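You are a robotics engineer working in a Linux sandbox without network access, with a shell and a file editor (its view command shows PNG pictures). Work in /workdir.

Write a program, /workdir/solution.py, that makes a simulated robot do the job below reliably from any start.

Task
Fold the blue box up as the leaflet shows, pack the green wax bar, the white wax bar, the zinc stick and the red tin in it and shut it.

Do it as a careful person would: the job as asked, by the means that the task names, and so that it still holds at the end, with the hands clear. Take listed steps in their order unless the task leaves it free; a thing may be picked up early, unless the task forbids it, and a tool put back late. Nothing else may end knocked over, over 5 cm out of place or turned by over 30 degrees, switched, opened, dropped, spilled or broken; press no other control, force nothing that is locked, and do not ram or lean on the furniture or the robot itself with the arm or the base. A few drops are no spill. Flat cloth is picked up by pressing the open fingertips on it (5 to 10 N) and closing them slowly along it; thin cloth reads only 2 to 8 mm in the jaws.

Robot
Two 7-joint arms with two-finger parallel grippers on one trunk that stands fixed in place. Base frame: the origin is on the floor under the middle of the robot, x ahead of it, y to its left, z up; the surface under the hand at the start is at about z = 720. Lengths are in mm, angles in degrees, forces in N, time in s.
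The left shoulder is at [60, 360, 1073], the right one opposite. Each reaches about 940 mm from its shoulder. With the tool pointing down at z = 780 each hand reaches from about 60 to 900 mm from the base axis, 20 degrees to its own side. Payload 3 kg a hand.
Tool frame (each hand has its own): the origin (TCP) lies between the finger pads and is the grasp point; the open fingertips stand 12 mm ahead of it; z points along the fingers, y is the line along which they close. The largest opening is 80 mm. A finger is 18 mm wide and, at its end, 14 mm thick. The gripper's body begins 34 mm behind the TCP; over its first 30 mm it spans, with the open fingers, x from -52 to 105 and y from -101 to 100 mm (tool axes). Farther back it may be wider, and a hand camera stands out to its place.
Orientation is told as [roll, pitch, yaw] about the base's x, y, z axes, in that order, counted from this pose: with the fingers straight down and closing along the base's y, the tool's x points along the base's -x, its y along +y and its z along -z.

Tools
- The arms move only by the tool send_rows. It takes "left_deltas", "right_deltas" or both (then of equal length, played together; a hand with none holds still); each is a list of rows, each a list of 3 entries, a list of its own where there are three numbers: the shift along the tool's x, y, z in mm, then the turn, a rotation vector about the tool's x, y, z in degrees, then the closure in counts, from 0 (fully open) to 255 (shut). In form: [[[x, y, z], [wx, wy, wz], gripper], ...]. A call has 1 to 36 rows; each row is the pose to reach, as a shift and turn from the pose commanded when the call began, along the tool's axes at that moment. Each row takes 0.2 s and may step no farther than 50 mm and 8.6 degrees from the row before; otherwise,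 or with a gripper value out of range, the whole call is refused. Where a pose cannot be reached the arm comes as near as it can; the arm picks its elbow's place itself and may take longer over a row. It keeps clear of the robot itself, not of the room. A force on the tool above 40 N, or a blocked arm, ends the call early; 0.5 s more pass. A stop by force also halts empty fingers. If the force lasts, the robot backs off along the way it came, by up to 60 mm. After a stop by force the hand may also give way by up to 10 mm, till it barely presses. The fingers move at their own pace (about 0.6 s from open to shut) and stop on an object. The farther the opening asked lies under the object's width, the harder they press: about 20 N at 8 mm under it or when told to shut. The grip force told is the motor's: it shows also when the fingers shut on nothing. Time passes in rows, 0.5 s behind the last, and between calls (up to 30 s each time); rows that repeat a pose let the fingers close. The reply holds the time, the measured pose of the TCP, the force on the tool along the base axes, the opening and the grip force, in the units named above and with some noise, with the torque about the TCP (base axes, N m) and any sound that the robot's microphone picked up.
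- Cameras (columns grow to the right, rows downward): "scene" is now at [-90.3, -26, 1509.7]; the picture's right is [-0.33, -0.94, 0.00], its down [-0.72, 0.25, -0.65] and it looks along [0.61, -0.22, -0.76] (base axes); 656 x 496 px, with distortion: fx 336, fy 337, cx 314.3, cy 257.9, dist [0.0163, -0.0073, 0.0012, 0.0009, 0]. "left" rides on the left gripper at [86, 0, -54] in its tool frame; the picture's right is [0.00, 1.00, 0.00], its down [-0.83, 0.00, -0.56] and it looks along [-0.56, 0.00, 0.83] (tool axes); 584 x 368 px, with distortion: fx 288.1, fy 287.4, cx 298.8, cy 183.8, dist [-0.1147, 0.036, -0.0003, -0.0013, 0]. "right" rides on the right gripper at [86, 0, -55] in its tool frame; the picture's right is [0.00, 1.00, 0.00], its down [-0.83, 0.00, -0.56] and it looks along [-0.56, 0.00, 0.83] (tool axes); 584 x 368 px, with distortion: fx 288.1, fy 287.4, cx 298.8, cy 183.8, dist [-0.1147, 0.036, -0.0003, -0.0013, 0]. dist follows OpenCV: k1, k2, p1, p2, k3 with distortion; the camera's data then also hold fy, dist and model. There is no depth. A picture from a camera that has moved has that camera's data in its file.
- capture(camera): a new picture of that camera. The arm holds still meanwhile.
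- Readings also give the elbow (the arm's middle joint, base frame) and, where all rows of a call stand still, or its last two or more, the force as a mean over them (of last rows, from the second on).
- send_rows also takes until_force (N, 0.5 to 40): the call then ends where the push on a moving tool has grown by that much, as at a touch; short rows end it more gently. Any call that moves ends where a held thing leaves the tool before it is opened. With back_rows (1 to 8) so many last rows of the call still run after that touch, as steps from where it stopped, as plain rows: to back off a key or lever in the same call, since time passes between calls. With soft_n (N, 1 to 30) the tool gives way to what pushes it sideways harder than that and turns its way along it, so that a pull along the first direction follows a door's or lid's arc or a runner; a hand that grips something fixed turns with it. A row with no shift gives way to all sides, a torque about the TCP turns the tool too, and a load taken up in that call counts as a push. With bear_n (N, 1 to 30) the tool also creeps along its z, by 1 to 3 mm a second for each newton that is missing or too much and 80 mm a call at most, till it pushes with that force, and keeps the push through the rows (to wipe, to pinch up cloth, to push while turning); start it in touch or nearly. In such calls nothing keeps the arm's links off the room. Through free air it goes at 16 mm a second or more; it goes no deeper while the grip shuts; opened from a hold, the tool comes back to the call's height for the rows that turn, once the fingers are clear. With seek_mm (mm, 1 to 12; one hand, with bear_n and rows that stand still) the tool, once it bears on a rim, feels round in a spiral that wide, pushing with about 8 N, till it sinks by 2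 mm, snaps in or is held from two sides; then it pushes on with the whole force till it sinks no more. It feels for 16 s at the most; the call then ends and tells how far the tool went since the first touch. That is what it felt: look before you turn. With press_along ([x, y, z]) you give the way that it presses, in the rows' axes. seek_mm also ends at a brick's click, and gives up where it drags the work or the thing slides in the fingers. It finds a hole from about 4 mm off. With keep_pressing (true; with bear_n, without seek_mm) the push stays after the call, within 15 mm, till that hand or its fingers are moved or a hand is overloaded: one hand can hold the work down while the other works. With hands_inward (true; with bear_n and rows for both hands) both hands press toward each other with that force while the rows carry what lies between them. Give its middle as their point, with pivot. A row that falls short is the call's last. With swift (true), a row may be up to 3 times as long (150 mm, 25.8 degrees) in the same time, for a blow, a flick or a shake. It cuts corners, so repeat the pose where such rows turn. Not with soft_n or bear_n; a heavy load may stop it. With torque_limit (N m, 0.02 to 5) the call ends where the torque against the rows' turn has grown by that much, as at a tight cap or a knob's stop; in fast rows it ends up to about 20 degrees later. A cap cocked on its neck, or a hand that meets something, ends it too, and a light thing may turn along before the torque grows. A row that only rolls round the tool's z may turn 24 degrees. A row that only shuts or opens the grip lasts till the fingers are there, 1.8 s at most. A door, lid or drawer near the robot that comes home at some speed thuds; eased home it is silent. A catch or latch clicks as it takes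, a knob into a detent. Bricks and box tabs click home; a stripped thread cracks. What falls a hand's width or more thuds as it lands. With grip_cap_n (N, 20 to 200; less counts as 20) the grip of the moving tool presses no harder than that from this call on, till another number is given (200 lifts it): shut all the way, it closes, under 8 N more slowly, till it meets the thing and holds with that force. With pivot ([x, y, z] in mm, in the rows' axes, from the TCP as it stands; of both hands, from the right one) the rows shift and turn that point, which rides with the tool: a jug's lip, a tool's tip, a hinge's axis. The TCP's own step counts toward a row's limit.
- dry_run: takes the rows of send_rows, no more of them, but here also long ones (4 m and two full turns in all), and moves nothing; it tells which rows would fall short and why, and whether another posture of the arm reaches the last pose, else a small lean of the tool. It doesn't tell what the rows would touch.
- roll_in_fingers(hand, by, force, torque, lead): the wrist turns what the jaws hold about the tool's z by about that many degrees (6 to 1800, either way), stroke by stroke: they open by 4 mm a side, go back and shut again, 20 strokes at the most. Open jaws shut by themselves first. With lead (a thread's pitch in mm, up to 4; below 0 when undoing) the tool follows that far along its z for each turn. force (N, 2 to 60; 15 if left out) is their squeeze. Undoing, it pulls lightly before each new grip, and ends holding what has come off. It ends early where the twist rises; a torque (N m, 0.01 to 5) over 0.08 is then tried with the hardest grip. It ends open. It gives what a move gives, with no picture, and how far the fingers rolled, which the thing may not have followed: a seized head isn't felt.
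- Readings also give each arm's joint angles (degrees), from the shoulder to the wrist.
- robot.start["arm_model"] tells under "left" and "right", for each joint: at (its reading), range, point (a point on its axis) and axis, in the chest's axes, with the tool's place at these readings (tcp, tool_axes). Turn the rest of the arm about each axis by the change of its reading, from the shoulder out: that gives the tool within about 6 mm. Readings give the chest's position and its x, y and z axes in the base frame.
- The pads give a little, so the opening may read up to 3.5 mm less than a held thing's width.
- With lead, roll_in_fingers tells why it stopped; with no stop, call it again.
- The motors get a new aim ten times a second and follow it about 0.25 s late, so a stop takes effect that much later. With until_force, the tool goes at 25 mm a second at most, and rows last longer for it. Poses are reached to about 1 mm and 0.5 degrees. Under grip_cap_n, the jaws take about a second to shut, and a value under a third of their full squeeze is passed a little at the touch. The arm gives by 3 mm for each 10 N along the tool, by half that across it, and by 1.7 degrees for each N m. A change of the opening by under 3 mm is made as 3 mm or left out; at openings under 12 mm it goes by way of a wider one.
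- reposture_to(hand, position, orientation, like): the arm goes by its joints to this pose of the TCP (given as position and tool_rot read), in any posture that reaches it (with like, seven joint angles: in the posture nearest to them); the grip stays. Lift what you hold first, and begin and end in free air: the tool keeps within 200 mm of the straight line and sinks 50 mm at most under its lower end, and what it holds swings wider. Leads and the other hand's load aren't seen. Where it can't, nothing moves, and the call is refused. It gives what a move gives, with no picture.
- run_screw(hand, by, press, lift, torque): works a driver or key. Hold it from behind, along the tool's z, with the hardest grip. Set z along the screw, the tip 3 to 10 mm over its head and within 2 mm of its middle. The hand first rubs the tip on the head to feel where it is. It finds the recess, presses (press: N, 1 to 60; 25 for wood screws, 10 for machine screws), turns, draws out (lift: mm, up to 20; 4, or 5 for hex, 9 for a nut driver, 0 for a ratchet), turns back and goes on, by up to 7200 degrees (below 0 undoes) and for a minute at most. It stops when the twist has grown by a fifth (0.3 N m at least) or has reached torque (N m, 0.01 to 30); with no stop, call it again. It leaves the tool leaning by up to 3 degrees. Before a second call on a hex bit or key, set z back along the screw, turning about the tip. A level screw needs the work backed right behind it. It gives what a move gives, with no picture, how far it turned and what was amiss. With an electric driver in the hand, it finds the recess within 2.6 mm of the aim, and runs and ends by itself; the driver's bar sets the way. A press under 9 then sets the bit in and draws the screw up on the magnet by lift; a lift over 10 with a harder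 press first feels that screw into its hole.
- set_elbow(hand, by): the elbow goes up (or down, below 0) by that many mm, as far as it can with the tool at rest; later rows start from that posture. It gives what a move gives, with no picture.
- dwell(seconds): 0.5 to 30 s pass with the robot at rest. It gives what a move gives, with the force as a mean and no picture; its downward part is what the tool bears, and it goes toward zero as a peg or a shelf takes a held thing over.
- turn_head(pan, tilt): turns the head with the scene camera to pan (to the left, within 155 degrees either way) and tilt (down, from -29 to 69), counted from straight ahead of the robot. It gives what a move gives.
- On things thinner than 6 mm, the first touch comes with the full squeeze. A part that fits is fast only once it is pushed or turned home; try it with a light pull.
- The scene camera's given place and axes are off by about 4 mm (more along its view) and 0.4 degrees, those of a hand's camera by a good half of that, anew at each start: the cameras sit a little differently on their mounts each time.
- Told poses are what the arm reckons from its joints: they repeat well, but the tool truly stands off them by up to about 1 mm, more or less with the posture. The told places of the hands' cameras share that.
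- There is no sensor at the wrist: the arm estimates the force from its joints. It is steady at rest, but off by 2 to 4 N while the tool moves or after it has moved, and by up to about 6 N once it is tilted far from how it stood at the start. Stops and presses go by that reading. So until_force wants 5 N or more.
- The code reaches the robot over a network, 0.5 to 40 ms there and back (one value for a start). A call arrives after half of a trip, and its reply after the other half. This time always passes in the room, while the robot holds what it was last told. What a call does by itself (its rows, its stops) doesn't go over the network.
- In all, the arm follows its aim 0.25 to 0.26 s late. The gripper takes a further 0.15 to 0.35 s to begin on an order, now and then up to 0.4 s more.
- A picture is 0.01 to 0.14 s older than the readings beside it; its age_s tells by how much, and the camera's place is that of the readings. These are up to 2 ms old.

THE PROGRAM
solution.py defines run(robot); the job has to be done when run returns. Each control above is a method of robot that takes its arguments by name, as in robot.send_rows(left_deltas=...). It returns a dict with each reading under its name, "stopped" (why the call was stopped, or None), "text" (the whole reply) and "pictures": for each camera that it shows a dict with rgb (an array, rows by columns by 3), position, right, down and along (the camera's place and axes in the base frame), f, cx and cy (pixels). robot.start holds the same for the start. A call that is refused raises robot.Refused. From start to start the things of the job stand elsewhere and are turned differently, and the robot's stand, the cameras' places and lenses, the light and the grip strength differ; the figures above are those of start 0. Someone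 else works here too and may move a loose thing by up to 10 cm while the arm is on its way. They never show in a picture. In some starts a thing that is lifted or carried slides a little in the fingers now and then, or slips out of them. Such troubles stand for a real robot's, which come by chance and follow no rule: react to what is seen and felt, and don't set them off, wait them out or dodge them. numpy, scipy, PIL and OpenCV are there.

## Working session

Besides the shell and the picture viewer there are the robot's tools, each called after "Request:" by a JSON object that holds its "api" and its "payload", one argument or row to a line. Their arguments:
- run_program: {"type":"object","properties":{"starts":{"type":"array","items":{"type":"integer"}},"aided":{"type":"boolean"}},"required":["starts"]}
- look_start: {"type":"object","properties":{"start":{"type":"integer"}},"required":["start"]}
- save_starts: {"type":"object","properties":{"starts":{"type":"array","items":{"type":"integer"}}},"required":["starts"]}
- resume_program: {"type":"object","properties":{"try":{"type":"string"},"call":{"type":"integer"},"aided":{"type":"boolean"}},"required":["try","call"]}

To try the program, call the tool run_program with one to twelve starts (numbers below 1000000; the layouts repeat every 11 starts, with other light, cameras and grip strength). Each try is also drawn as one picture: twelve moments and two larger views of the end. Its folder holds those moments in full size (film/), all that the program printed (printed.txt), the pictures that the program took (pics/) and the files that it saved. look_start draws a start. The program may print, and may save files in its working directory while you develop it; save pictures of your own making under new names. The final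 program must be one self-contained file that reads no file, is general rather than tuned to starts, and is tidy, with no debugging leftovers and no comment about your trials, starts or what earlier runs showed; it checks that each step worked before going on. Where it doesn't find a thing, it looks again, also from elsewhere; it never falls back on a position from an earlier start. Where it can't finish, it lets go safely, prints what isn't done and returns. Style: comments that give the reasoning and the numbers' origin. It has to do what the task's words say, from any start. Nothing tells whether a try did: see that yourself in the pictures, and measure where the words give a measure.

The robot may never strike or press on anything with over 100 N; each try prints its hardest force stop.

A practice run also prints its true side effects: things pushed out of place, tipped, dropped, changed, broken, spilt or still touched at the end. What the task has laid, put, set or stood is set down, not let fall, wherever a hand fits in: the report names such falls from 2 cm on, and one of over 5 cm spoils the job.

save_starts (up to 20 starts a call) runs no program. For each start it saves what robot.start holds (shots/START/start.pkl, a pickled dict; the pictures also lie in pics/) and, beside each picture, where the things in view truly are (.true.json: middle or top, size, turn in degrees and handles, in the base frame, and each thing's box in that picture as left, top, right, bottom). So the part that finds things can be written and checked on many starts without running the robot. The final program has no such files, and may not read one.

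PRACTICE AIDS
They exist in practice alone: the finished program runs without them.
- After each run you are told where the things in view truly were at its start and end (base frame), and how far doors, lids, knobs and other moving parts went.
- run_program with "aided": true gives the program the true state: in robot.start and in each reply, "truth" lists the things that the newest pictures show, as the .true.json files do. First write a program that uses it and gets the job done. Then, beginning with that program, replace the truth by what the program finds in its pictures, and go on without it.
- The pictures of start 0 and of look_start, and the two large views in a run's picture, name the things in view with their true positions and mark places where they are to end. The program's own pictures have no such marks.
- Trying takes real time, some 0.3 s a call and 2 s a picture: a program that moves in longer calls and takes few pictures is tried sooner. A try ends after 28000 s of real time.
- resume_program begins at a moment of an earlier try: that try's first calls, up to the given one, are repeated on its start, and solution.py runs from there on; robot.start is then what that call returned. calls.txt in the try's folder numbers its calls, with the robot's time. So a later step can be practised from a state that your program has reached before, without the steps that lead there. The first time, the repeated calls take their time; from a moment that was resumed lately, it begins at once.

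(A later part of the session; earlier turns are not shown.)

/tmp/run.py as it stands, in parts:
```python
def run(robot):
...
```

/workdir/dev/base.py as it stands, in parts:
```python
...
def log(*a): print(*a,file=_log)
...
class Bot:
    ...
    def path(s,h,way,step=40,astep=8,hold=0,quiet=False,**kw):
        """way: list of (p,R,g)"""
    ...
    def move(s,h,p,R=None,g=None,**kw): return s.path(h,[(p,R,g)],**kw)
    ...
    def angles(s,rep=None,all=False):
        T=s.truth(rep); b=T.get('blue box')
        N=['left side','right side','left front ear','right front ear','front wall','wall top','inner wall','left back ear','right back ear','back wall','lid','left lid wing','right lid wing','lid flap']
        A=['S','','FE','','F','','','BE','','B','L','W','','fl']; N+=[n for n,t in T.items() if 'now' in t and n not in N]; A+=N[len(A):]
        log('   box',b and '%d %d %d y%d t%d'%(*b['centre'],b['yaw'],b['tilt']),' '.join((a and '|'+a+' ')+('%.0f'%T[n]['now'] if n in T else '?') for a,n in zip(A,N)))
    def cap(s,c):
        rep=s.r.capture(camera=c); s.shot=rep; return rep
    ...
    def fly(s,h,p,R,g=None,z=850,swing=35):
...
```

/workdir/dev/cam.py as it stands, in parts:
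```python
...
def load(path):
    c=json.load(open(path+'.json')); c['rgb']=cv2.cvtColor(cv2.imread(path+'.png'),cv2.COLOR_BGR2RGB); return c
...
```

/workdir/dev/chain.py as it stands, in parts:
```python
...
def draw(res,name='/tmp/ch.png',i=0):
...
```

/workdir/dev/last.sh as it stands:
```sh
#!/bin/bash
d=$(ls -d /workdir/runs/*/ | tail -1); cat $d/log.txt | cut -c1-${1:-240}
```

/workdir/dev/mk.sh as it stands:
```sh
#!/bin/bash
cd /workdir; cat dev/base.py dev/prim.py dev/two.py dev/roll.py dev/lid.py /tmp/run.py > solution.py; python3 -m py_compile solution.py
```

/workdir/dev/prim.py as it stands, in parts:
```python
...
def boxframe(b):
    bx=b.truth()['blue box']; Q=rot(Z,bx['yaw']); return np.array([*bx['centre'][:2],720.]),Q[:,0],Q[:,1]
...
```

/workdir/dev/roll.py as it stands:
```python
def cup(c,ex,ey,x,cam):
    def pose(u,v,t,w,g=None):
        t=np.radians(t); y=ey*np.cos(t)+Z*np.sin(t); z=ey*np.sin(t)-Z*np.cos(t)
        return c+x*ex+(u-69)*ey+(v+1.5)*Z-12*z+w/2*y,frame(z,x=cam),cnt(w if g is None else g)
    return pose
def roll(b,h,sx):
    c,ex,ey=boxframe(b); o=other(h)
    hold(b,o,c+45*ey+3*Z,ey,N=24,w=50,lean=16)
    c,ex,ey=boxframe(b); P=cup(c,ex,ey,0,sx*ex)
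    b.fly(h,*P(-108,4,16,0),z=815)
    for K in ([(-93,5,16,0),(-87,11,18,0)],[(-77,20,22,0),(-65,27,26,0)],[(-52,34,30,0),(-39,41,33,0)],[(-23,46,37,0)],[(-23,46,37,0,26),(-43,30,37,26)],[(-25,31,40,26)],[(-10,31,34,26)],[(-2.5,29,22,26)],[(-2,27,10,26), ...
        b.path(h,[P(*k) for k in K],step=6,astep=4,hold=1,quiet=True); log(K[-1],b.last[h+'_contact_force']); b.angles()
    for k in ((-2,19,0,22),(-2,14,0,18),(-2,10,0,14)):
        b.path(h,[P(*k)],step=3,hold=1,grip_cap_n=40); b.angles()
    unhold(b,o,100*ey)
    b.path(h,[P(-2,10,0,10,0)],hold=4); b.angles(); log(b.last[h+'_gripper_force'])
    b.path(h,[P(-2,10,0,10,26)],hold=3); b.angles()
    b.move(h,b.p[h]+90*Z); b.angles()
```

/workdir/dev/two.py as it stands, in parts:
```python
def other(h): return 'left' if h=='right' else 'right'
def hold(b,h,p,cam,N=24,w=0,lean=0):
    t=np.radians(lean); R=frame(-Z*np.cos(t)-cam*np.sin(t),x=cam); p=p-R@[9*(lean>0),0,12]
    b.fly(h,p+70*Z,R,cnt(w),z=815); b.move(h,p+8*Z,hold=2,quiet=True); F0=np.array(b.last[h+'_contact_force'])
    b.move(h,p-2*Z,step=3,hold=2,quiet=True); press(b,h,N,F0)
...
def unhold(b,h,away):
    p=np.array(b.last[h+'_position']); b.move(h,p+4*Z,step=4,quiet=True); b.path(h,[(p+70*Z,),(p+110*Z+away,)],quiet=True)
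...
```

View /tmp/ch.png

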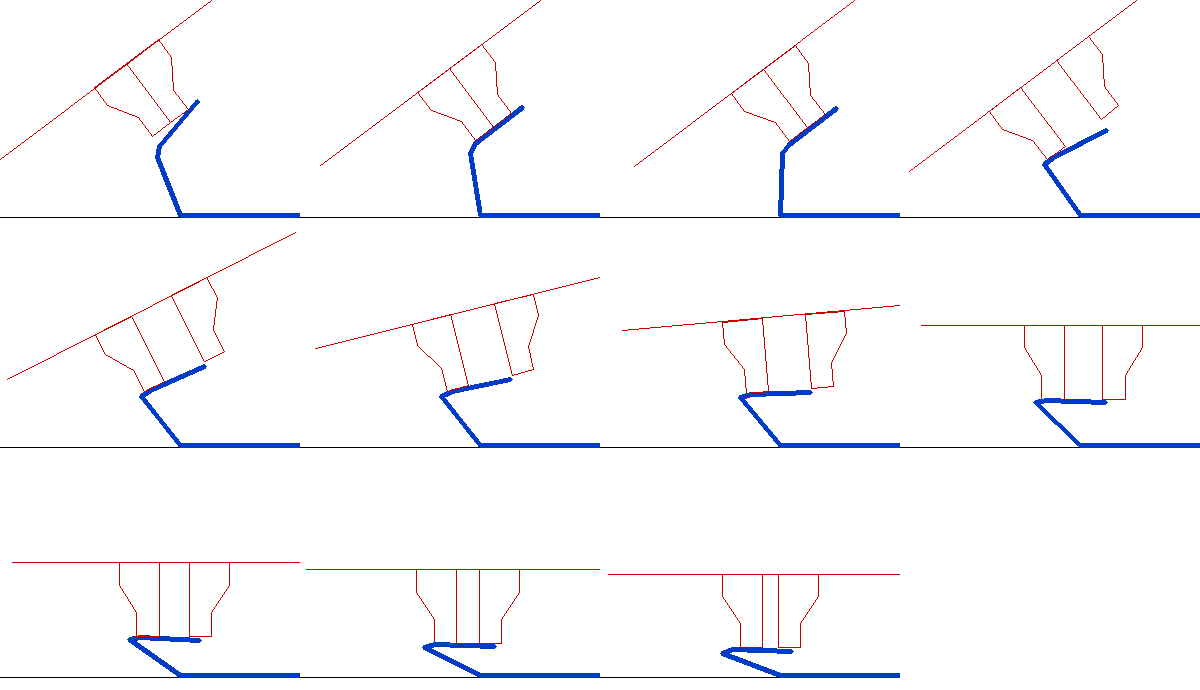

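```bash
cd /workdir && cat > /tmp/t.py <<'E'
import sys; sys.path.insert(0,'dev'); from chain import *
def C(u,v,t,w=0,e=14): return (round(u-(w+e)*np.cos(np.radians(t)),1),round(v-(w+e)*np.sin(np.radians(t)),1),t,w)
def P(r,a,t,w=0): return C(-r*np.cos(np.radians(a)),r*np.sin(np.radians(a)),t,w)
K=[C(-90,1.5,4),C(-80.5,1.5,4),P(79.5,6,11),P(78,12,19),P(75,22,28),P(72,35,35),P(70,50,37),P(68,65,37),P(67,80,37),P(66,92,37),P(66,92,37,32),
 (-14,33,33,32),(-5,32,25,32),(-2,31,14,32),(-2,27,5,32),(-2,20,0,29),(-2,15,0,24),(-2,12,0,19),(-2,10,0,14),(-2,10,0,10)]
r=run(K,(0,3,9),du=[0,-2.5,2.5,0,0],dv=0,mu=[.75,.75,.75,.5,1]); draw(r[8:])
E
time python3 /tmp/t.py | tail -13
```

```text
[-22.8  57.6  37.    0. ] |  54  35  26 f 3 |  51  35  26 f 3 |  56  34  26 f 3 |  54  34  26 f 3 |  54  35  26 f 3 F [ 2. -1.] lo 35
[-8.9 57.5 37.   0. ] |  65  36  26 f 3 |  61  37  28 f 3 |  67  35  26 f 3 |  65  36  27 f 3 |  65  36  26 f 3 F [ 2. -2.] lo 36
[-34.4  38.3  37.   32. ] |  65  36  27 f 3 |  61  37  28 f 3 |  67  35  27 f 3 |  65  36  27 f 3 |  65  36  27 f 3 F [ 2. -1.] lo 26
[-14.  33.  33.  32.] |  83  42  23 f 9 |  78  46  25 f 9 |  87  39  22 f 9 |  83  43  23 f 9 |  83  42  23 f 9 F [ 3. -8.] lo 29
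[-5. 32. 25. 32.] |  94  45  25 f12 |  90  51  30 f12 |  98  42  26 f11 |  94  46  27 f12 |  94  45  25 f12 F [ 3. -9.] lo 31
[-2. 31. 14. 32.] |  99  58  28 f 9 |  95  60  32 f 7 | 100  57  29 f 8 |  96  59  33 f 8 |  99  58  28 f 9 F [ 4. -6.] lo 31
[-2. 27.  5. 32.] | 100  73  36 f10 |  98  75  37 f10 | 101  70  35 f 9 |  97  73  37 f 9 | 102  73  33 f11 F [ 4. -9.] lo 30
[-2. 20.  0. 29.] | 101  91  30 f20 |  99  93  31 f21 | 103  88  35 f15 |  99  89  40 f13 | 104  91  30 f20 F [  1. -20.] lo 28
[-2. 15.  0. 24.] |  98 103  24 f29 |  96  88  37 f21 |  99  96  45 f16 |  91  93  54 f12 | 100  87  35 f20 F [ -1. -26.] lo 25
[-2. 12.  0. 19.] |  96  96  32 f26 |  88  85  49 f 9 |  93  97  59 f14 |  90  93  66 f 9 |  97  89  47 f11 F [  1. -12.] lo 18
[-2. 10.  0. 14.] |  90  92  44 f12 |  85  72  41 f 5 |  90 103  65 f17 |  90  98  73 f 9 |  94  92  53 f10 F [ 0. -5.] lo 13
[-2. 10.  0. 10.] |  89  86  46 f 5 |  84  60  32 f 3 |  90 103  75 f16 |  89  99  81 f 9 |  90  95  56 f10 F [ 1. -4.] lo 13
max [101. 104.  48.] rest [53. 54. 21.]
real	0m2.150s
user	0m1.950s
sys	0m0.059s
```

View /tmp/ch.png

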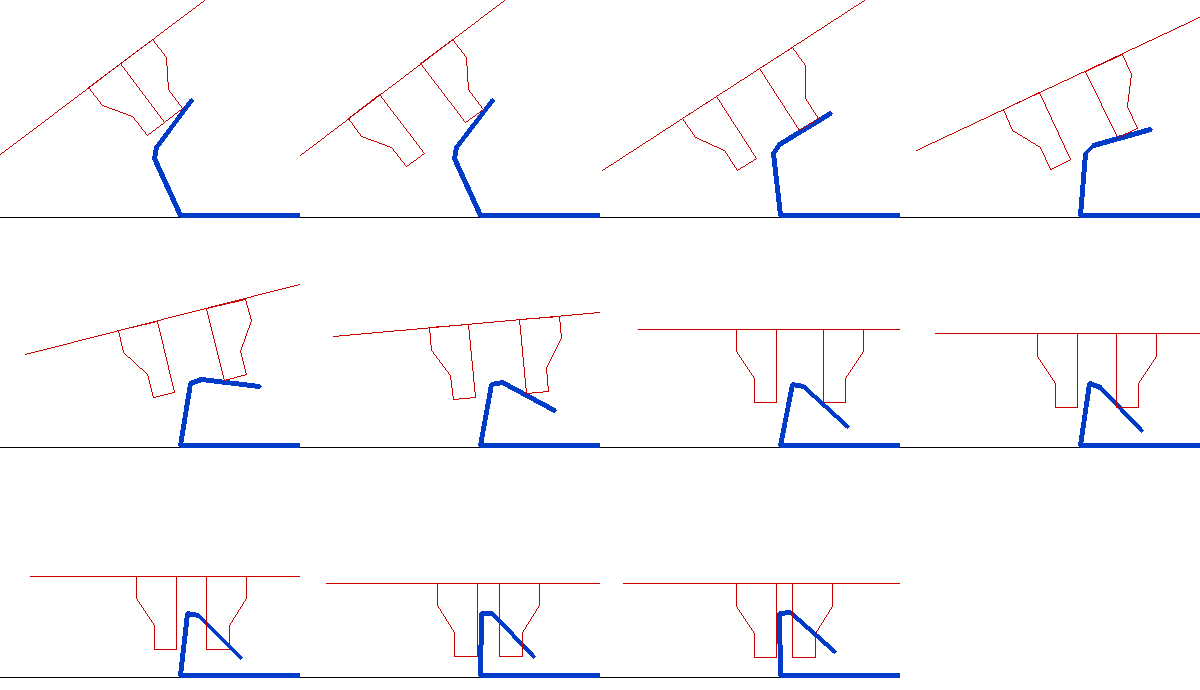

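```bash
cd /workdir && cat > /tmp/t.py <<'E'
import sys; sys.path.insert(0,'dev'); from chain import *
def C(u,v,t,w=0,e=14): return (round(u-(w+e)*np.cos(np.radians(t)),1),round(v-(w+e)*np.sin(np.radians(t)),1),t,w)
def P(r,a,t,w=0): return C(-r*np.cos(np.radians(a)),r*np.sin(np.radians(a)),t,w)
K=[C(-90,1.5,4),C(-80.5,1.5,4),P(79.5,6,11),P(78,12,19),P(75,22,28),P(72,35,35),P(70,50,37),P(68,65,37),P(67,80,37),P(66,92,37),P(66,92,37,36),
 (-16,32,33,36),(-6,30,25,36),(-2,29,14,36),(-2,26,5,33),(-2,22,0,27),(-2,19,0,21),(-2,17,0,15),(-2,16,0,10)]
for rest in((0,3,9),(0,4,25)):
  r=run(K,rest,du=[0,-2.5,2.5,0,0],dv=0,mu=[.75,.75,.75,.5,1])
E
time python3 /tmp/t.py | sed -n '11,19p;30,38p'
```

```text
[-16.  32.  33.  36.] |  86  39  23 f 6 |  81  43  25 f 7 |  90  36  23 f 6 |  86  39  23 f 7 |  86  39  23 f 6 F [ 3. -6.] lo 28
[-6. 30. 25. 36.] |  97  43  25 f11 |  93  50  28 f12 | 101  41  24 f11 |  97  45  26 f11 |  97  43  25 f11 F [ 4. -8.] lo 28
[-2. 29. 14. 36.] | 100  58  30 f 9 | 100  60  30 f 8 | 100  57  30 f 9 |  97  59  34 f 8 | 104  56  27 f 9 F [ 5. -6.] lo 29
[-2. 26.  5. 33.] | 100  73  35 f10 |  99  75  37 f10 | 100  71  35 f 9 |  97  73  39 f 9 | 104  73  33 f11 F [  3. -10.] lo 29
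[-2. 22.  0. 27.] |  96  77  38 f13 |  95  84  38 f14 |  97  87  38 f13 |  94  86  45 f11 | 101  89  36 f16 F [ 2. -7.] lo 26
[-2. 19.  0. 21.] |  92  78  51 f 7 |  91  82  50 f11 |  93  89  54 f12 |  89  87  62 f10 |  95  88  35 f19 F [ 1. -6.] lo 22
[-2. 17.  0. 15.] |  89  76  63 f 6 |  86  85  58 f 6 |  91  90  72 f13 |  89  87  79 f 8 |  91  88  50 f10 F [ 0. -5.] lo 20
[-2. 16.  0. 10.] |  89  71  75 f 5 |  85  79  72 f 6 |  90  91  85 f13 |  89  88  91 f 7 |  89  86  61 f 7 F [ 1. -5.] lo 19
max [101.  81.  76.] rest [53. 41. 38.]
[-16.  32.  33.  36.] |  87  27  34 f 8 |  77  39  42 f 8 |  93  22  33 f 6 |  84  33  40 f 8 |  88  26  34 f 7 F [ 3. -7.] lo 28
[-6. 30. 25. 36.] |  97  39  39 f11 |  90  43  43 f 5 | 104  30  30 f12 |  93  42  42 f 5 |  99  38  38 f11 F [ 5. -4.] lo 27
[-2. 29. 14. 36.] |  98  51  43 f 7 |  96  53  44 f 7 | 100  49  42 f10 |  94  53  45 f 6 | 100  50  42 f 8 F [ 4. -5.] lo 29
[-2. 26.  5. 33.] |  98  67  46 f 9 |  96  69  46 f10 | 100  64  45 f 9 |  92  67  50 f 6 | 100  67  44 f10 F [ 3. -9.] lo 29
[-2. 22.  0. 27.] |  94  84  42 f16 |  92  87  38 f20 |  97  80  50 f11 |  89  80  55 f 7 |  96  73  42 f16 F [  0. -16.] lo 29
[-2. 19.  0. 21.] |  90  93  54 f16 |  88  97  48 f22 |  92  84  61 f12 |  89  77  72 f 7 |  92  76  53 f10 F [ -1. -10.] lo 24
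[-2. 17.  0. 15.] |  89  94  70 f10 |  85  83  60 f14 |  91  84  78 f12 |  89  77  89 f 5 |  89  75  65 f 6 F [-1. -9.] lo 22
[-2. 16.  0. 10.] |  89  95  83 f10 |  85  79  70 f 4 |  90  84  92 f13 |  89  79 100 f 3 |  89  71  71 f 7 F [ -1. -10.] lo 21
max [98. 95. 83.] rest [51. 49. 42.]
real	0m3.774s
user	0m3.713s
sys	0m0.051s
```

```bash
cd /workdir && sed -n '125,146p' runs/032_start7/calls.txt | cut -c1-110
python3 - <<'E'
s=open('dev/roll.py').read()
s=s[:s.index('def roll(')]+'''def roll(b,h,sx,held=False):
    c,ex,ey=boxframe(b); o=other(h)
    if not held: hold(b,o,c+45*ey+3*Z,ey,N=24,w=50,lean=16)
    c,ex,ey=boxframe(b); P=cup(c,ex,ey,0,sx*ex); du=0
    def C(u,v,t,w=0): return (u+du-(w+14)*np.cos(np.radians(t)),v-(w+14)*np.sin(np.radians(t)),t,w)
    def A(r,a,t,w=0): return C(-r*np.cos(np.radians(a)),r*np.sin(np.radians(a)),t,w)
    def go(K,**kw): b.path(h,[P(*k) for k in K],step=6,astep=4,hold=1,quiet=True,**kw); log(np.round(K[-1]),np.round((b.last[h+'_contact_force']-F0)@np.stack([ex,ey,Z],1)),b.last[h+'_gripper_width'],b.last['stopped'] or ''); b.angles()
    b.fly(h,*P(*C(-92,2.5,4)),z=815); F0=np.array(b.last[h+'_contact_force'])
    for i in range(4):
        go([C(-81,2.5,4)]*2); f=(F0-b.last[h+'_contact_force'])@ey
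        if 4<f<11: break
        du+=(7-f)*.33
    go([A(79.5,6,11),A(78,12,19),A(75,22,28)]); du=0
    go([A(72,35,35),A(70,50,37)]); go([A(68,65,37),A(67,80,37),A(66,92,37)])
    go([A(66,92,37,w) for w in(7,14,21,28,35,35)])
    go([(-16,32,33,35),(-6,30,25,35)])
    unhold(b,o,100*ey)
    for k in ((-2,29,14,35),(-2,26,5,32),(-2,23,0,27),(-2,21,0,21),(-2,19,0,15)): go([k,k],grip_cap_n=40)
    b.path(h,[P(-2,19,0,10,0)],hold=6); b.angles(); log(b.last[h+'_gripper_force'])
    b.path(h,[P(-2,19,0,10,26)],hold=3); b.angles()
    b.move(h,b.p[h]+90*Z); b.angles()
'''
open('dev/roll.py','w').write(s)
E
```

```text
125 270.9 s send_rows
126 272.1 s send_rows
127 277.8 s send_rows
128 280.2 s send_rows
129 282.8 s send_rows
130 285.0 s send_rows
131 287.1 s send_rows
132 288.1 s send_rows
133 289.6 s send_rows
134 290.7 s send_rows
135 291.7 s send_rows
136 291.7 s capture
137 295.1 s send_rows
138 297.1 s reposture_to
139 297.9 s send_rows
140 299.2 s send_rows
141 301.0 s send_rows
142 302.3 s send_rows
143 303.5 s send_rows
144 307.6 s send_rows
145 309.6 s reposture_to
146 310.5 s send_rows
```

```bash
cd /workdir && cat > /tmp/run.py <<'E'
def run(robot):
  try:
    b=Bot(robot); b.cap('scene'); roll(b,'left',1,held=True)
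    b.cap('scene'); b.angles()
  except Halt: pass
E
dev/mk.sh
```

```text
(no output)
```

Request:
{"api": "resume_program", "payload": {
  "try": "032_start7",
  "call": 143,
  "aided": true
}}

```text
start 7: the program ran to its end; ended at 340 s after 22 calls; force stops 0; side effects: none; picture: runs/033_start7/film.png
truly, at the start (base frame, mm): blue box middle [628.0, -283.0, 721.0], turned -91.0 degrees; green wax bar middle [508.0, -56.0, 732.0], turned -62.0 degrees; blue box inside top [629.0, -283.0, 723.0], turned -91.0 degrees; white wax bar middle [599.0, 6.0, 732.0], turned 4.0 degrees; zinc stick middle [561.0, -484.0, 733.0], turned 80.0 degrees; red tin middle [762.0, -463.0, 731.0], turned 30.0 degrees; blue box left side middle [630.0, -172.0, 721.0], turned to 0.0 degrees (shut 90.0, open 0.0); blue box left front ear middle [540.0, -171.0, 721.0], turned to 0.0 degrees (shut 90.0, open 0.0); blue box left back ear middle [718.0, -174.0, 721.0], turned to 0.0 degrees (shut 90.0, open 0.0); blue box right front ear middle [536.0, -393.0, 721.0], turned to 0.0 degrees (shut 90.0, open 0.0); blue box inner wall middle [494.0, -281.0, 721.0], turned to 0.0 degrees (shut 90.0, open 0.0); blue box left lid wing middle [804.0, -185.0, 721.0], turned to 0.0 degrees (shut 90.0, open 0.0); blue box wall top middle [516.0, -281.0, 721.0], turned to -0.0 degrees (shut 90.0, open 0.0); blue box front wall middle [539.0, -282.0, 721.0], turned to -0.0 degrees (shut 90.0, open 0.0); blue box right side middle [626.0, -394.0, 721.0], turned to 0.0 degrees (shut 90.0, open 0.0); blue box back wall middle [716.0, -285.0, 721.0], turned to -0.0 degrees (shut 90.0, open 0.0)
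truly, at the end (base frame, mm): blue box middle [546.0, -201.0, 722.0], turned -166.0 degrees; green wax bar middle [790.0, -640.0, 732.0], turned -62.0 degrees; blue box inside top [546.0, -203.0, 723.0], turned -166.0 degrees; white wax bar middle [689.0, -740.0, 732.0], turned 4.0 degrees; zinc stick middle [600.0, -691.0, 733.0], turned 80.0 degrees; blue box inner wall middle [530.0, -138.0, 771.0], turned to 13.4 degrees (shut 90.0, open 0.0); blue box wall top middle [526.0, -120.0, 759.0], turned to 72.1 degrees (shut 90.0, open 0.0); blue box front wall middle [527.0, -126.0, 739.0], turned to 63.6 degrees (shut 90.0, open 0.0); blue box lid middle [587.0, -369.0, 722.0], turned to 0.1 degrees (shut 90.0, open 0.0); blue box right front ear middle [453.0, -160.0, 750.0], turned to 97.8 degrees (shut 90.0, open 0.0); blue box left front ear middle [609.0, -121.0, 750.0], turned to 97.8 degrees (shut 90.0, open 0.0); blue box back wall middle [567.0, -287.0, 722.0], turned to -0.0 degrees (shut 90.0, open 0.0); blue box right back ear middle [468.0, -311.0, 738.0], turned to -1.2 degrees (shut 90.0, open 0.0); blue box left back ear middle [665.0, -263.0, 738.0], turned to -1.1 degrees (shut 90.0, open 0.0); blue box right lid wing middle [489.0, -395.0, 722.0], turned to 0.1 degrees (shut 90.0, open 0.0); blue box left lid wing middle [686.0, -347.0, 722.0], turned to 0.1 degrees (shut 90.0, open 0.0)
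truly, parts that move: blue box left side turns from 90 (shut) to 0 (open) degrees: 0 at the start, 0 to 68.4 on the way, 59.4 at the end; blue box left front ear turns from 90 (shut) to 0 (open) degrees: 0 at the start, 0 to 169.4 on the way, 97.8 at the end; blue box left back ear turns from 90 (shut) to 0 (open) degrees: 0 at the start, -1.1 to 0 on the way, -1.1 at the end; blue box right front ear turns from 90 (shut) to 0 (open) degrees: 0 at the start, 0 to 169.4 on the way, 97.8 at the end; blue box inner wall turns from 90 (shut) to 0 (open) degrees: 0 at the start, -0.1 to 29.5 on the way, 13.4 at the end; blue box left lid wing turns from 90 (shut) to 0 (open) degrees: 0 at the start, 0 to 0.1 on the way, 0.1 at the end; blue box wall top turns from 90 (shut) to 0 (open) degrees: -0 at the start, -0 to 130.2 on the way, 72.1 at the end; blue box front wall turns from 90 (shut) to 0 (open) degrees: -0 at the start, -0 to 111.2 on the way, 63.6 at the end
```

```bash
cd /workdir && dev/last.sh 200
```

```text
fly left [503. -29. 815.] 1.6s [ 18.  32.  22. 120. -19.  28.  67.] [ 0.1  0.1 -0.1] 
[-95.   2.   4.   0.] [-2. -2. -0.] 0.0 
   box 546 -200 721 y-166 t0 |S 68 67 |FE 79 79 |F 0 3 9 |BE -1 -1 |B 0 |L ? |W ? ? |fl ?
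[-93.   2.   4.   0.] [-1. -5. -0.] 0.0 
   box 546 -200 721 y-166 t0 |S 68 67 |FE 79 79 |F 0 3 9 |BE -1 -1 |B 0 |L ? |W ? ? |fl ?
[-80.  22.  28.   0.] [-1. -4.  0.] 0.0 
   box 546 -200 721 y-166 t0 |S 68 67 |FE 79 79 |F 9 13 20 |BE -1 -1 |B 0 |L ? |W ? ? |fl ?
[-56.  45.  37.   0.] [-1. -6.  1.] 0.0 
   box 546 -200 721 y-166 t0 |S 68 67 |FE 79 79 |F 30 20 27 |BE -1 -1 |B 0 |L ? |W ? ? |fl ?
[-9. 58. 37.  0.] [-1. -3.  4.] 0.0 
   box 546 -200 721 y-166 t0 |S 68 67 |FE 79 79 |F 66 28 30 |BE -1 -1 |B 0 |L ? |W ? ? |fl ?
[-37.  36.  37.  35.] [-2. -0.  4.] 35.8 
   box 546 -200 721 y-166 t0 |S 68 67 |FE 82 82 |F 74 23 23 |BE -1 -1 |B 0 |L ? |W ? ? |fl ?
[-6 30 25 35] [-3. -2.  6.] 35.6 
   box 546 -200 721 y-166 t0 |S 67 67 |FE 140 140 |F 104 30 25 |BE -1 -1 |B 0 |L ? |W ? ? |fl ?
[-2 29 14 35] [-3. -2.  8.] 35.6 
   box 547 -202 721 y-166 t0 |S 62 62 |FE 148 148 |F 109 43 25 |BE ? -1 |B 0 |L -0 |W ? ? |fl ?
[-2 26  5 32] [-3.  3. 14.] 32.2 
   box 546 -201 721 y-166 t0 |S 61 61 |FE 156 156 |F 111 50 25 |BE ? -1 |B 0 |L -0 |W ? ? |fl ?
[-2 23  0 27] [-2.  0.  6.] 27.6 
   box 545 -196 721 y-166 t0 |S 60 60 |FE 169 169 |F 111 83 24 |BE ? -1 |B 0 |L -0 |W ? ? |fl ?
[-2 21  0 21] [1. 3. 8.] 21.6 
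   box 544 -193 721 y-166 t0 |S 59 59 |FE 169 169 |F 108 92 24 |BE ? -1 |B 0 |L -0 |W ? ? |fl ?
[-2 19  0 15] [ 1. -2. 14.] 16.4 
   box 544 -195 721 y-166 t0 |S 59 59 |FE 168 168 |F 103 112 18 |BE ? -1 |B 0 |L -0 |W ? ? |fl ?
t336.7 left [ 530.  -136.   752.5] err [ 0.5 -1.2  7.9] 0.6 F [-2.4, 4.1, 15.6] w 13.2 
   box 545 -197 721 y-166 t0 |S 59 59 |FE 165 165 |F 94 130 9 |BE ? -1 |B 0 |L -0 |W ? ? |fl ?
34.7
t339.0 left [ 530.  -136.   752.5] err [ 0.6 -1.7  8.3] 0.5 F [1.0, -0.7, 1.9] w 26.4 
   box 545 -200 722 y-166 t0 |S 59 59 |FE 158 158 |F 81 115 15 |BE ? -1 |B -0 |L 0 |W ? ? |fl ?
t340.2 left [ 530.  -136.   842.5] err [-0.5  1.1 -0.6] 0.3 F [1.4, 0.4, 0.6] w 26.2 
   box 546 -201 722 y-166 t0 |S ? ? |FE 98 98 |F 64 72 13 |BE -1 -1 |B -0 |L 0 |W ? 0 |fl ?
   box 546 -201 722 y-166 t0 |S ? ? |FE 98 98 |F 64 72 13 |BE -1 -1 |B -0 |L 0 |W ? 0 |fl ?
```

```bash
cd /workdir
python3 - <<'E'
import json
T=json.load(open('shots/7/pics/000_scene.true.json'))
T=T if isinstance(T,list) else T.get('things',T)
for t in T:
    if 'box' in t['name']: print(t['name'][9:],t.get('size'),end='; ')
E
cat > /tmp/t.py <<'E'
import sys; sys.path.insert(0,'dev'); from chain import *
def C(u,v,t,w=0,e=14): return (round(u-(w+e)*np.cos(np.radians(t)),1),round(v-(w+e)*np.sin(np.radians(t)),1),t,w)
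def P(r,a,t,w=0): return C(-r*np.cos(np.radians(a)),r*np.sin(np.radians(a)),t,w)
K=[C(-90,2.5,4),C(-80,2.5,4),P(79.5,6,11),P(77,12,19),P(72,22,26),P(63,35,28),P(54,47,28),P(45,56,20),P(38,60,15),P(50,52,20),P(60,45,25),P(60,65,28),P(60,85,30),P(60,100,32),P(60,112,34),P(60,112,34,28),
 (-3,31,30,30),(-2,29,18,30),(-2,27,5,28),(-2,24,0,24),(-2,21,0,19),(-2,19,0,14),(-2,18,0,10)]
print()
r=run(K,(0,3,9),du=[0,-2.5,2.5,0,0],dv=0,mu=[.75,.75,.75,.5,1],stop=False,ds=.05); draw(r[6:18])
E
time python3 /tmp/t.py | sed -n '1p;6,30p'
```

```text
 [183.0, 138.0, 3.0]; inside [156.0, 101.0]; left side None; left front ear None; left back ear None; right front ear None; inner wall None; left lid wing None; wall top None; front wall None; right side None; back wall None; 
[-64.   29.6  28.    0. ] |   3  38  35 f 5 |   4  35  32 f 4 |   3  40  37 f 5 |  12  32  28 f 4 |   3  38  35 f 5 F [ 4. -2.] lo 25
[-49.2  32.9  28.    0. ] |   6  50  45 f 5 |   6  48  44 f 4 |   7  52  47 f 5 |  14  47  40 f 5 |   6  50  45 f 5 F [ 3. -3.] lo 29
[-38.3  32.5  20.    0. ] |   8  60  54 f 4 |   7  59  53 f 4 |  10  62  54 f 4 |  16  60  49 f 5 |   8  60  54 f 4 F [ 3. -3.] lo 30
[-32.5  29.3  15.    0. ] |   8  68  60 f 5 |   5  66  59 f 5 |  11  70  60 f 5 |  16  70  55 f 5 |   8  68  60 f 5 F [ 3. -4.] lo 28
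[-43.9  34.6  20.    0. ] |  10  55  48 f 5 |  10  53  46 f 5 |  10  58  49 f 5 |  15  55  43 f 5 |   9  55  48 f 5 F [ 3. -2.] lo 32
[-55.1  36.5  25.    0. ] |  13  43  36 f 3 |  12  40  35 f 3 |  14  45  37 f 3 |  15  43  32 f 3 |  12  43  36 f 3 F [ 1. -0.] lo 32
[-37.7  47.8  28.    0. ] |  32  43  37 f 2 |  30  42  36 f 1 |  34  45  37 f 2 |  33  45  33 f 2 |  33  43  36 f 2 F [1. 1.] lo 42
[-17.4  52.8  30.    0. ] |  50  45  37 f 2 |  47  45  38 f 2 |  52  46  36 f 2 |  47  48  36 f 2 |  51  44  36 f 2 F [2. 0.] lo 44
[-1.5 51.7 32.   0. ] |  65  46  36 f 3 |  62  46  37 f 3 |  68  46  35 f 3 |  62  49  35 f 3 |  66  45  35 f 3 F [ 3. -0.] lo 39
[10.9 47.8 34.   0. ] |  79  49  21 f17 |  75  50  24 f17 |  82  50  21 f17 |  75  57  31 f16 |  80  47  19 f17 F [  6. -16.] lo 36
[-12.3  32.1  34.   28. ] |  34  82  34 f24 |  31  77  40 f21 |  36  90  35 f26 |  31  85  38 f21 |  37  80  31 f26 F [ 15. -16.] lo 28
[-3. 31. 30. 30.] |  39 101  43 f25 |  40 101  38 f24 |  40 102  46 f26 |  30  93  53 f20 |  48 102  28 f33 F [ 14. -18.] lo 31
[-2. 29. 18. 30.] |  36  97  51 f22 |  40  99  36 f24 |  38  98  53 f19 |  30  92  53 f12 |  48 101  28 f33 F [  7. -12.] lo 30
[-2. 27.  5. 28.] |  36  94  50 f14 |  41  97  39 f24 |  38  95  52 f13 |  31  90  54 f11 |  48 100  29 f31 F [  6. -11.] lo 31
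[-2. 24.  0. 24.] |  35  98  52 f13 |  39 102  41 f23 |  37  99  54 f12 |  30  92  58 f 9 |  46 106  30 f31 F [  7. -11.] lo 29
[-2. 21.  0. 19.] |  32 104  55 f15 |  35 109  38 f26 |  35 104  56 f14 |  27  97  57 f12 |  43 113  27 f35 F [  8. -13.] lo 27
[-2. 19.  0. 14.] |  29 105  57 f15 |  28 109  51 f26 |  30 105  58 f14 |  24 101  56 f13 |  40 117  25 f39 F [  7. -12.] lo 24
[-2. 18.  0. 10.] |  27 106  57 f14 |  25 107  54 f17 |  28 105  59 f13 |  22 102  57 f13 |  39 122  28 f39 F [  7. -12.] lo 23
max [ 79. 106.  60.] rest [39. 56. 28.]
real	0m3.900s
user	0m3.406s
sys	0m0.106s
```

```bash
cd /workdir && cat > /tmp/t.py <<'E'
import sys; sys.path.insert(0,'dev'); from chain import *
def C(u,v,t,w=0,e=14): return (round(u-(w+e)*np.cos(np.radians(t)),1),round(v-(w+e)*np.sin(np.radians(t)),1),t,w)
def P(r,a,t,w=0): return C(-r*np.cos(np.radians(a)),r*np.sin(np.radians(a)),t,w)
K=[C(-90,2.5,4),C(-80,2.5,4),P(79.5,6,11),P(77,12,19),P(72,22,26),P(63,35,28),P(54,47,28),P(45,56,20),P(36,62,15),P(50,52,20),P(61,45,25),P(61,65,28),P(61,80,32),P(61,80,32,32),
 (-29,32,37,32),(-16,30,38,33),(-5,28,37,35),(-3.5,28,24,33),(-3,27,10,30),(-2.5,24,0,26),(-2,21,0,20),(-2,19,0,15),(-2,18,0,10)]
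r=run(K,(0,3,9),du=[0,-2.5,2.5,0,0],dv=[0,1,-1,0,0],mu=[.75,.75,.75,.5,1],stop=False,ds=.04); draw(r[10:22])
E
time python3 /tmp/t.py | sed -n '11,30p'
```

```text
[-38.1  48.7  28.    0. ] |  31  44  36 f 1 |  29  42  36 f 1 |  14  53  43 f 2 |  31  46  33 f 2 |  11  49  42 f 2 F [1. 1.] lo 43
[-22.5  52.7  32.    0. ] |  44  46  37 f 2 |  42  43  37 f 2 |  28  55  44 f 2 |  42  49  35 f 2 |  23  52  45 f 2 F [2. 1.] lo 39
[-49.6  35.7  32.   32. ] |  41  47  38 f 2 |  40  45  38 f 2 |  28  55  44 f 2 |  39  51  37 f 2 |  23  53  45 f 2 F [2. 0.] lo 30
[-29.  32.  37.  32.] |  58  49  37 f 4 |  55  47  39 f 2 |  42  61  41 f 9 |  56  52  36 f 3 |  38  58  48 f 4 F [ 3. -2.] lo 20
[-16.  30.  38.  33.] |  69  52  40 f 5 |  68  49  40 f 4 |  57  64  23 f31 |  63  56  40 f 5 |  49  70  24 f28 F [ 3. -2.] lo 16
[-5. 28. 37. 35.] |  80  47  40 f 8 |  76  48  41 f 6 |  75  58  12 f46 |  80  49  38 f 8 |  64  76   4 f44 F [ 6. -6.] lo 18
[-3.5 28.  24.  33. ] |  83  54  46 f 8 |  80  55  47 f 6 |  78  68  20 f46 |  83  57  43 f 8 |  67  84   6 f44 F [ 4. -6.] lo 26
[-3. 27. 10. 30.] |  85  65  53 f 7 |  81  65  55 f 7 |  78  85  29 f44 |  85  67  50 f 6 |  67  94  11 f41 F [ 3. -7.] lo 28
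[-2.5 24.   0.  26. ] |  88  69  66 f 9 |  83  63  74 f11 |  77  97  29 f50 |  88  73  62 f 8 |  65 105  11 f44 F [ 1. -9.] lo 29
[-2. 21.  0. 20.] |  88  66  86 f 9 |  84  64  89 f11 |  76  99  29 f58 |  88  71  81 f 7 |  64 113  29 f50 F [ 2. -7.] lo 25
[-2. 19.  0. 15.] |  88  69  97 f 8 |  84  67 101 f 9 |  75 102  29 f64 |  89  74  92 f 5 |  62 116  29 f55 F [ 1. -5.] lo 22
[-2. 18.  0. 10.] |  88  71 108 f 5 |  84  69 113 f 6 |  74 103  29 f66 |  89  77 102 f 4 |  60 117  29 f57 F [ 1. -5.] lo 21
max [ 88.  71. 108.] rest [45. 34. 57.]
real	0m4.435s
user	0m4.436s
sys	0m0.029s
```

View /tmp/ch.png

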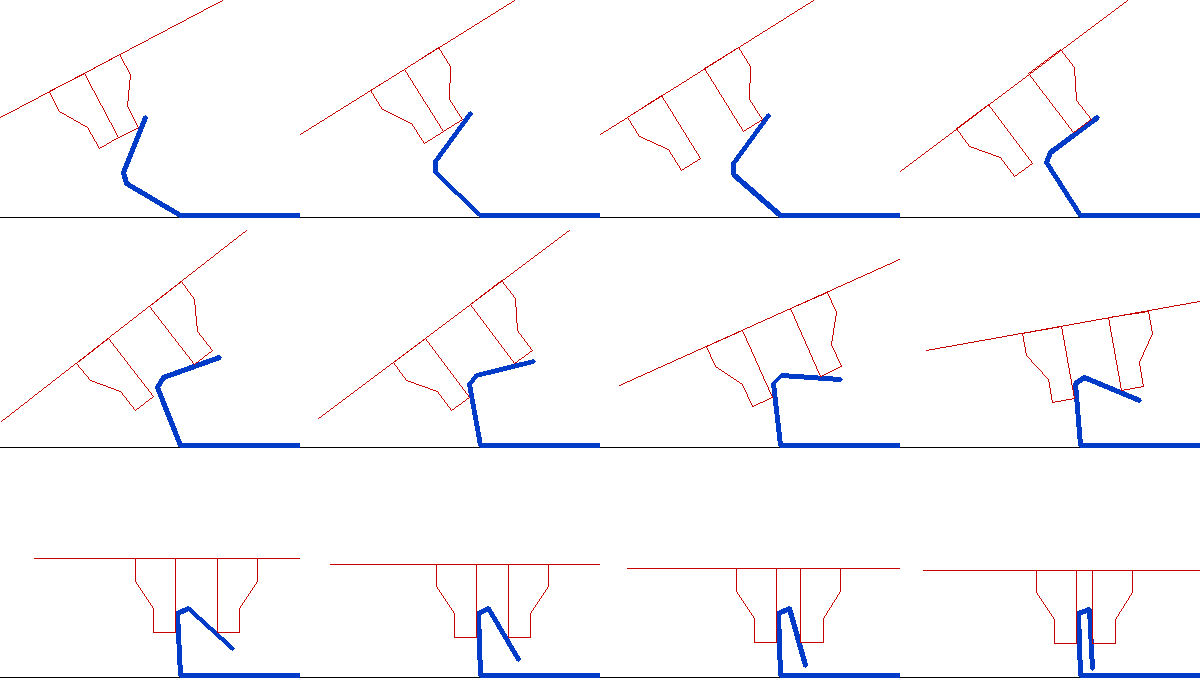

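```bash
cd /workdir && cat > /tmp/t.py <<'E'
import sys; sys.path.insert(0,'dev'); from chain import *
def C(u,v,t,w=0,e=14): return (round(u-(w+e)*np.cos(np.radians(t)),1),round(v-(w+e)*np.sin(np.radians(t)),1),t,w)
def P(r,a,t,w=0): return C(-r*np.cos(np.radians(a)),r*np.sin(np.radians(a)),t,w)
K=[C(-90,2.5,4),C(-80,2.5,4),P(79.5,6,11),P(77,12,19),P(72,22,26),P(63,35,28),P(54,47,28),P(45,56,20),P(37,62,15),P(50,52,20),P(66,36,25),P(72,24,25),P(64,28,25),P(62,45,28),P(62,65,28),P(62,90,28),P(62,90,28,36),P(62,92,37,36),
 (-16,30,38,36),(-4,28,37,36),(-3,28,24,34),(-2.5,26,10,30),(-2,22,0,26),(-2,18,0,20),(-2,15,0,15),(-2,13,0,10)]
r=run(K,(0,3,9),du=[0,-2.5,2.5,0,0,2.5,-2.5],dv=[0,1,-1,0,0,1,-1],mu=[.75,.75,.75,.5,1,.6,.9],stop=False,ds=.04); draw(r[10:22])
E
time python3 /tmp/t.py | sed -n '8p;11,30p' | sed 's/  */ /g'
```

```text
[-30.9 29. 15. 0. ] | 10 70 60 f 5 | 6 67 60 f 5 | 14 73 59 f 5 | 20 72 54 f 6 | 9 69 60 f 5 | 21 72 56 f 6 | 6 68 60 f 5 F [ 3. -4.] lo 28
[-78.5 23.4 25. 0. ] | 0 34 28 f 1 | 0 32 28 f 1 | 0 36 29 f 1 | 4 35 24 f 1 | 0 34 28 f 1 | 4 35 25 f 1 | 0 33 28 f 1 F [0. 0.] lo 19
[-69.2 24.1 25. 0. ] | -0 36 32 f 3 | -0 34 31 f 2 | -0 39 33 f 2 | 4 36 25 f 0 | -0 36 32 f 3 | 4 38 28 f 1 | -0 34 30 f 2 F [ 2. -2.] lo 21
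[-56.2 37.3 28. 0. ] | 13 41 34 f 3 | 13 39 34 f 2 | 15 43 34 f 2 | 18 40 28 f 1 | 13 41 34 f 3 | 19 41 30 f 1 | 12 39 33 f 2 F [1. 0.] lo 32
[-38.6 49.6 28. 0. ] | 32 43 34 f 2 | 30 41 34 f 1 | 33 45 36 f 2 | 31 45 32 f 1 | 33 42 34 f 2 | 34 45 33 f 2 | 30 41 34 f 1 F [1. 1.] lo 44
[-12.4 55.4 28. 0. ] | 54 45 36 f 2 | 52 43 36 f 2 | 56 47 36 f 2 | 53 48 34 f 2 | 56 44 35 f 2 | 56 46 33 f 2 | 53 44 36 f 2 F [2. 0.] lo 50
[-44.1 38.5 28. 36. ] | 49 48 39 f 2 | 48 46 39 f 2 | 49 50 40 f 2 | 47 51 37 f 2 | 51 46 38 f 2 | 49 50 38 f 2 | 49 46 38 f 2 F [ 2. -0.] lo 34
[-37.8 31.9 37. 36. ] | 51 48 39 f 2 | 49 46 39 f 2 | 51 50 40 f 2 | 49 51 37 f 2 | 53 47 38 f 2 | 49 51 38 f 2 | 51 46 38 f 2 F [ 2. -0.] lo 20
[-16. 30. 38. 36.] | 67 52 41 f 4 | 66 49 40 f 4 | 66 52 43 f 5 | 63 53 41 f 5 | 72 48 38 f 4 | 67 50 40 f 7 | 72 48 38 f 4 F [ 3. -1.] lo 17
[-4. 28. 37. 36.] | 81 44 39 f10 | 77 45 42 f 8 | 86 44 37 f11 | 81 48 36 f 8 | 81 46 41 f 6 | 86 43 34 f 9 | 79 51 40 f 3 F [ 6. -8.] lo 19
[-3. 28. 24. 34.] | 84 53 45 f10 | 80 53 47 f 8 | 89 53 43 f11 | 85 57 42 f 8 | 85 54 45 f 6 | 89 52 40 f 9 | 83 57 46 f 4 F [ 4. -6.] lo 26
[-2.5 26. 10. 30. ] | 85 62 56 f10 | 80 61 59 f11 | 90 63 53 f10 | 85 67 52 f 8 | 85 63 56 f10 | 90 61 51 f10 | 84 69 54 f 6 F [ 5. -9.] lo 28
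[-2. 22. 0. 26.] | 89 72 65 f10 | 84 65 74 f10 | 93 75 59 f10 | 89 77 60 f 8 | 89 70 66 f13 | 92 72 60 f10 | 85 84 57 f 8 F [ 1. -9.] lo 26
[-2. 18. 0. 20.] | 89 74 80 f 9 | 84 67 90 f10 | 91 78 74 f12 | 89 80 75 f 7 | 88 71 83 f11 | 90 72 79 f10 | 85 83 75 f10 F [ 1. -7.] lo 22
[-2. 15. 0. 15.] | 89 83 85 f 7 | 85 77 94 f 7 | 90 86 80 f13 | 89 88 80 f 6 | 89 80 87 f10 | 90 81 85 f10 | 85 90 81 f10 F [ 0. -7.] lo 19
[-2. 13. 0. 10.] | 89 91 89 f 8 | 85 85 99 f 7 | 90 93 86 f14 | 89 96 84 f 7 | 89 87 93 f10 | 90 88 90 f11 | 85 96 87 f12 F [ 0. -8.] lo 17
max [89. 91. 89.] rest [45. 46. 46.]
real	0m5.764s
user	0m5.756s
sys	0m0.046s
```

```bash
cd /workdir && python3 - <<'E'
s=open('dev/roll.py').read()
i=s.index("    go([A(79.5,6,11)"); j=s.index("    b.move(h,b.p[h]+90*Z)")
s=s[:i]+'''    go([A(79.5,6,11),A(77,12,19),A(72,22,26)]); du=0
    go([A(63,35,28),A(54,47,28),A(45,56,20),A(37,62,15)])
    go([A(50,52,20),A(66,36,25),A(72,24,25)])
    go([A(64,28,25),A(62,45,28),A(62,65,28),A(62,90,28)])
    go([A(62,90,28,w) for w in(7,14,21,28,36,36)]+[A(62,92,37,36)])
    go([(-16,30,38,36),(-4,28,37,36)]); go([(-3,28,24,34)]*2)
    unhold(b,o,100*ey)
    for k in ((-2.5,26,10,30),(-2,22,0,26),(-2,18,0,20),(-2,15,0,15)): go([k,k],grip_cap_n=40)
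    b.path(h,[P(-2,13,0,10,0)],hold=6); b.angles(); log(b.last[h+'_gripper_force'])
    b.path(h,[P(-2,13,0,10,26)],hold=3); b.angles()
'''+s[j:]
open('dev/roll.py','w').write(s)
E
dev/mk.sh
```

```text
(no output)
```

Request:
{"api": "resume_program", "payload": {
  "try": "032_start7",
  "call": 143,
  "aided": true
}}

```text
start 7: the program ran to its end; ended at 345 s after 23 calls; force stops 0; side effects: none; picture: runs/034_start7/film.png
truly, at the start (base frame, mm): blue box middle [628.0, -283.0, 721.0], turned -91.0 degrees; green wax bar middle [508.0, -56.0, 732.0], turned -62.0 degrees; blue box inside top [629.0, -283.0, 723.0], turned -91.0 degrees; white wax bar middle [599.0, 6.0, 732.0], turned 4.0 degrees; zinc stick middle [561.0, -484.0, 733.0], turned 80.0 degrees; red tin middle [762.0, -463.0, 731.0], turned 30.0 degrees; blue box left side middle [630.0, -172.0, 721.0], turned to 0.0 degrees (shut 90.0, open 0.0); blue box left front ear middle [540.0, -171.0, 721.0], turned to 0.0 degrees (shut 90.0, open 0.0); blue box left back ear middle [718.0, -174.0, 721.0], turned to 0.0 degrees (shut 90.0, open 0.0); blue box right front ear middle [536.0, -393.0, 721.0], turned to 0.0 degrees (shut 90.0, open 0.0); blue box inner wall middle [494.0, -281.0, 721.0], turned to 0.0 degrees (shut 90.0, open 0.0); blue box left lid wing middle [804.0, -185.0, 721.0], turned to 0.0 degrees (shut 90.0, open 0.0); blue box wall top middle [516.0, -281.0, 721.0], turned to -0.0 degrees (shut 90.0, open 0.0); blue box front wall middle [539.0, -282.0, 721.0], turned to -0.0 degrees (shut 90.0, open 0.0); blue box right side middle [626.0, -394.0, 721.0], turned to 0.0 degrees (shut 90.0, open 0.0); blue box back wall middle [716.0,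 -285.0, 721.0], turned to -0.0 degrees (shut 90.0, open 0.0)
truly, at the end (base frame, mm): blue box middle [546.0, -200.0, 722.0], turned -166.0 degrees; green wax bar middle [790.0, -640.0, 732.0], turned -62.0 degrees; blue box inside top [546.0, -202.0, 723.0], turned -166.0 degrees; white wax bar middle [689.0, -740.0, 732.0], turned 4.0 degrees; zinc stick middle [600.0, -691.0, 733.0], turned 80.0 degrees; blue box inner wall middle [516.0, -82.0, 743.0], turned to 10.8 degrees (shut 90.0, open 0.0); blue box left front ear middle [603.0, -114.0, 748.0], turned to 79.3 degrees (shut 90.0, open 0.0); blue box front wall middle [524.0, -114.0, 722.0], turned to -0.0 degrees (shut 90.0, open 0.0); blue box right front ear middle [454.0, -151.0, 749.0], turned to 79.2 degrees (shut 90.0, open 0.0); blue box lid middle [587.0, -367.0, 721.0], turned to 0.0 degrees (shut 90.0, open 0.0); blue box wall top middle [519.0, -93.0, 724.0], turned to 48.5 degrees (shut 90.0, open 0.0); blue box back wall middle [567.0, -286.0, 722.0], turned to -0.0 degrees (shut 90.0, open 0.0); blue box right back ear middle [471.0, -310.0, 739.0], turned to -1.2 degrees (shut 90.0, open 0.0); blue box left back ear middle [663.0, -262.0, 739.0], turned to -1.1 degrees (shut 90.0, open 0.0); blue box left side middle [642.0, -176.0, 740.0], turned to 68.4 degrees (shut 90.0, open 0.0); blue box right side middle [450.0, -224.0, 740.0], turned to 67.4 degrees (shut 90.0, open 0.0)
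truly, parts that move: blue box left side turns from 90 (shut) to 0 (open) degrees: 0 at the start, 0 to 68.4 on the way, 68.4 at the end; blue box left front ear turns from 90 (shut) to 0 (open) degrees: 0 at the start, 0 to 79.3 on the way, 79.3 at the end; blue box left back ear turns from 90 (shut) to 0 (open) degrees: 0 at the start, -1.1 to 0 on the way, -1.1 at the end; blue box right front ear turns from 90 (shut) to 0 (open) degrees: 0 at the start, 0 to 79.3 on the way, 79.2 at the end; blue box inner wall turns from 90 (shut) to 0 (open) degrees: 0 at the start, 0 to 24.2 on the way, 10.8 at the end; blue box left lid wing turns from 90 (shut) to 0 (open) degrees: 0 at the start, 0 to 0 on the way, 0 at the end; blue box wall top turns from 90 (shut) to 0 (open) degrees: -0 at the start, -0 to 97.9 on the way, 48.5 at the end; blue box front wall turns from 90 (shut) to 0 (open) degrees: -0 at the start, -0.1 to 10.3 on the way, -0 at the end
```

```bash
cd /workdir && dev/last.sh 200 | sed 's/|BE.*//'
```

```text
fly left [503. -29. 815.] 1.6s [ 18.  32.  22. 120. -19.  28.  67.] [ 0.1  0.1 -0.1] 
[-95.   2.   4.   0.] [-1. -1. -1.] 0.0 
   box 546 -200 721 y-166 t0 |S 68 67 |FE 79 79 |F 1 3 9 
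[-93.   2.   4.   0.] [-1. -4. -1.] 0.0 
   box 546 -200 721 y-166 t0 |S 68 67 |FE 79 79 |F 1 3 9 
[-77.  21.  26.   0.] [-0. -9.  2.] 0.0 
   box 546 -200 721 y-166 t0 |S 68 67 |FE 79 79 |F 7 15 24 
[-31.  29.  15.   0.] [-0. -5. -0.] 0.0 
   box 546 -200 721 y-166 t0 |S 68 67 |FE 79 79 |F 10 98 24 
[-78.  23.  25.   0.] [-0.  1.  2.] 0.0 
   box 546 -200 721 y-166 t0 |S 68 67 |FE 79 79 |F 1 48 12 
[-12.  55.  28.   0.] [-3. -1. -1.] 0.0 
   box 546 -200 721 y-166 t0 |S 68 67 |FE 79 79 |F 1 48 12 
[-38.  32.  37.  36.] [-1. -1.  1.] 36.0 
   box 546 -200 721 y-166 t0 |S 68 67 |FE 79 79 |F -0 47 12 
[-4 28 37 36] [-1.  2. 14.] 34.6 
   box 546 -200 721 y-166 t0 |S 68 67 |FE 79 79 |F -0 87 23 
[-3 28 24 34] [-2.  0.  6.] 35.6 
   box 546 -200 721 y-166 t0 |S 68 67 |FE 79 79 |F -0 87 22 
[-2. 26. 10. 30.] [-2. -0. -1.] 30.0 
   box 546 -200 722 y-166 t0 |S 68 67 |FE 79 79 |F -0 48 11 
[-2 22  0 26] [-0. -1. -0.] 26.0 
   box 546 -200 722 y-166 t0 |S 68 67 |FE 79 79 |F -0 48 11 
[-2 18  0 20] [-0.  0. -0.] 20.0 
   box 546 -200 722 y-166 t0 |S 68 67 |FE 79 79 |F -0 48 11 
[-2 15  0 15] [-0.  1.  0.] 15.0 
   box 546 -200 722 y-166 t0 |S 68 67 |FE 79 79 |F -0 48 11 
t341.9 left [ 530.  -136.   746.5] err [0.2 0.2 0.1] 0.2 F [1.5, 0.7, 0.8] w 0.0 
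   box 546 -200 722 y-166 t0 |S 68 67 |FE 79 79 |F -0 48 11 
26.7
t343.7 left [ 530.  -136.   746.5] err [0.2 0.2 0.1] 0.2 F [1.7, 0.7, 0.8] w 26.0 
   box 546 -200 722 y-166 t0 |S 68 67 |FE 79 79 |F -0 48 11 
t344.9 left [ 530.  -136.   836.5] err [-0.   0.9  0.2] 0.2 F [1.4, -0.6, -0.8] w 26.0 
   box 546 -200 722 y-166 t0 |S 68 67 |FE 79 79 |F -0 48 11 
   box 546 -200 722 y-166 t0 |S 68 67 |FE 79 79 |F -0 48 11 
```

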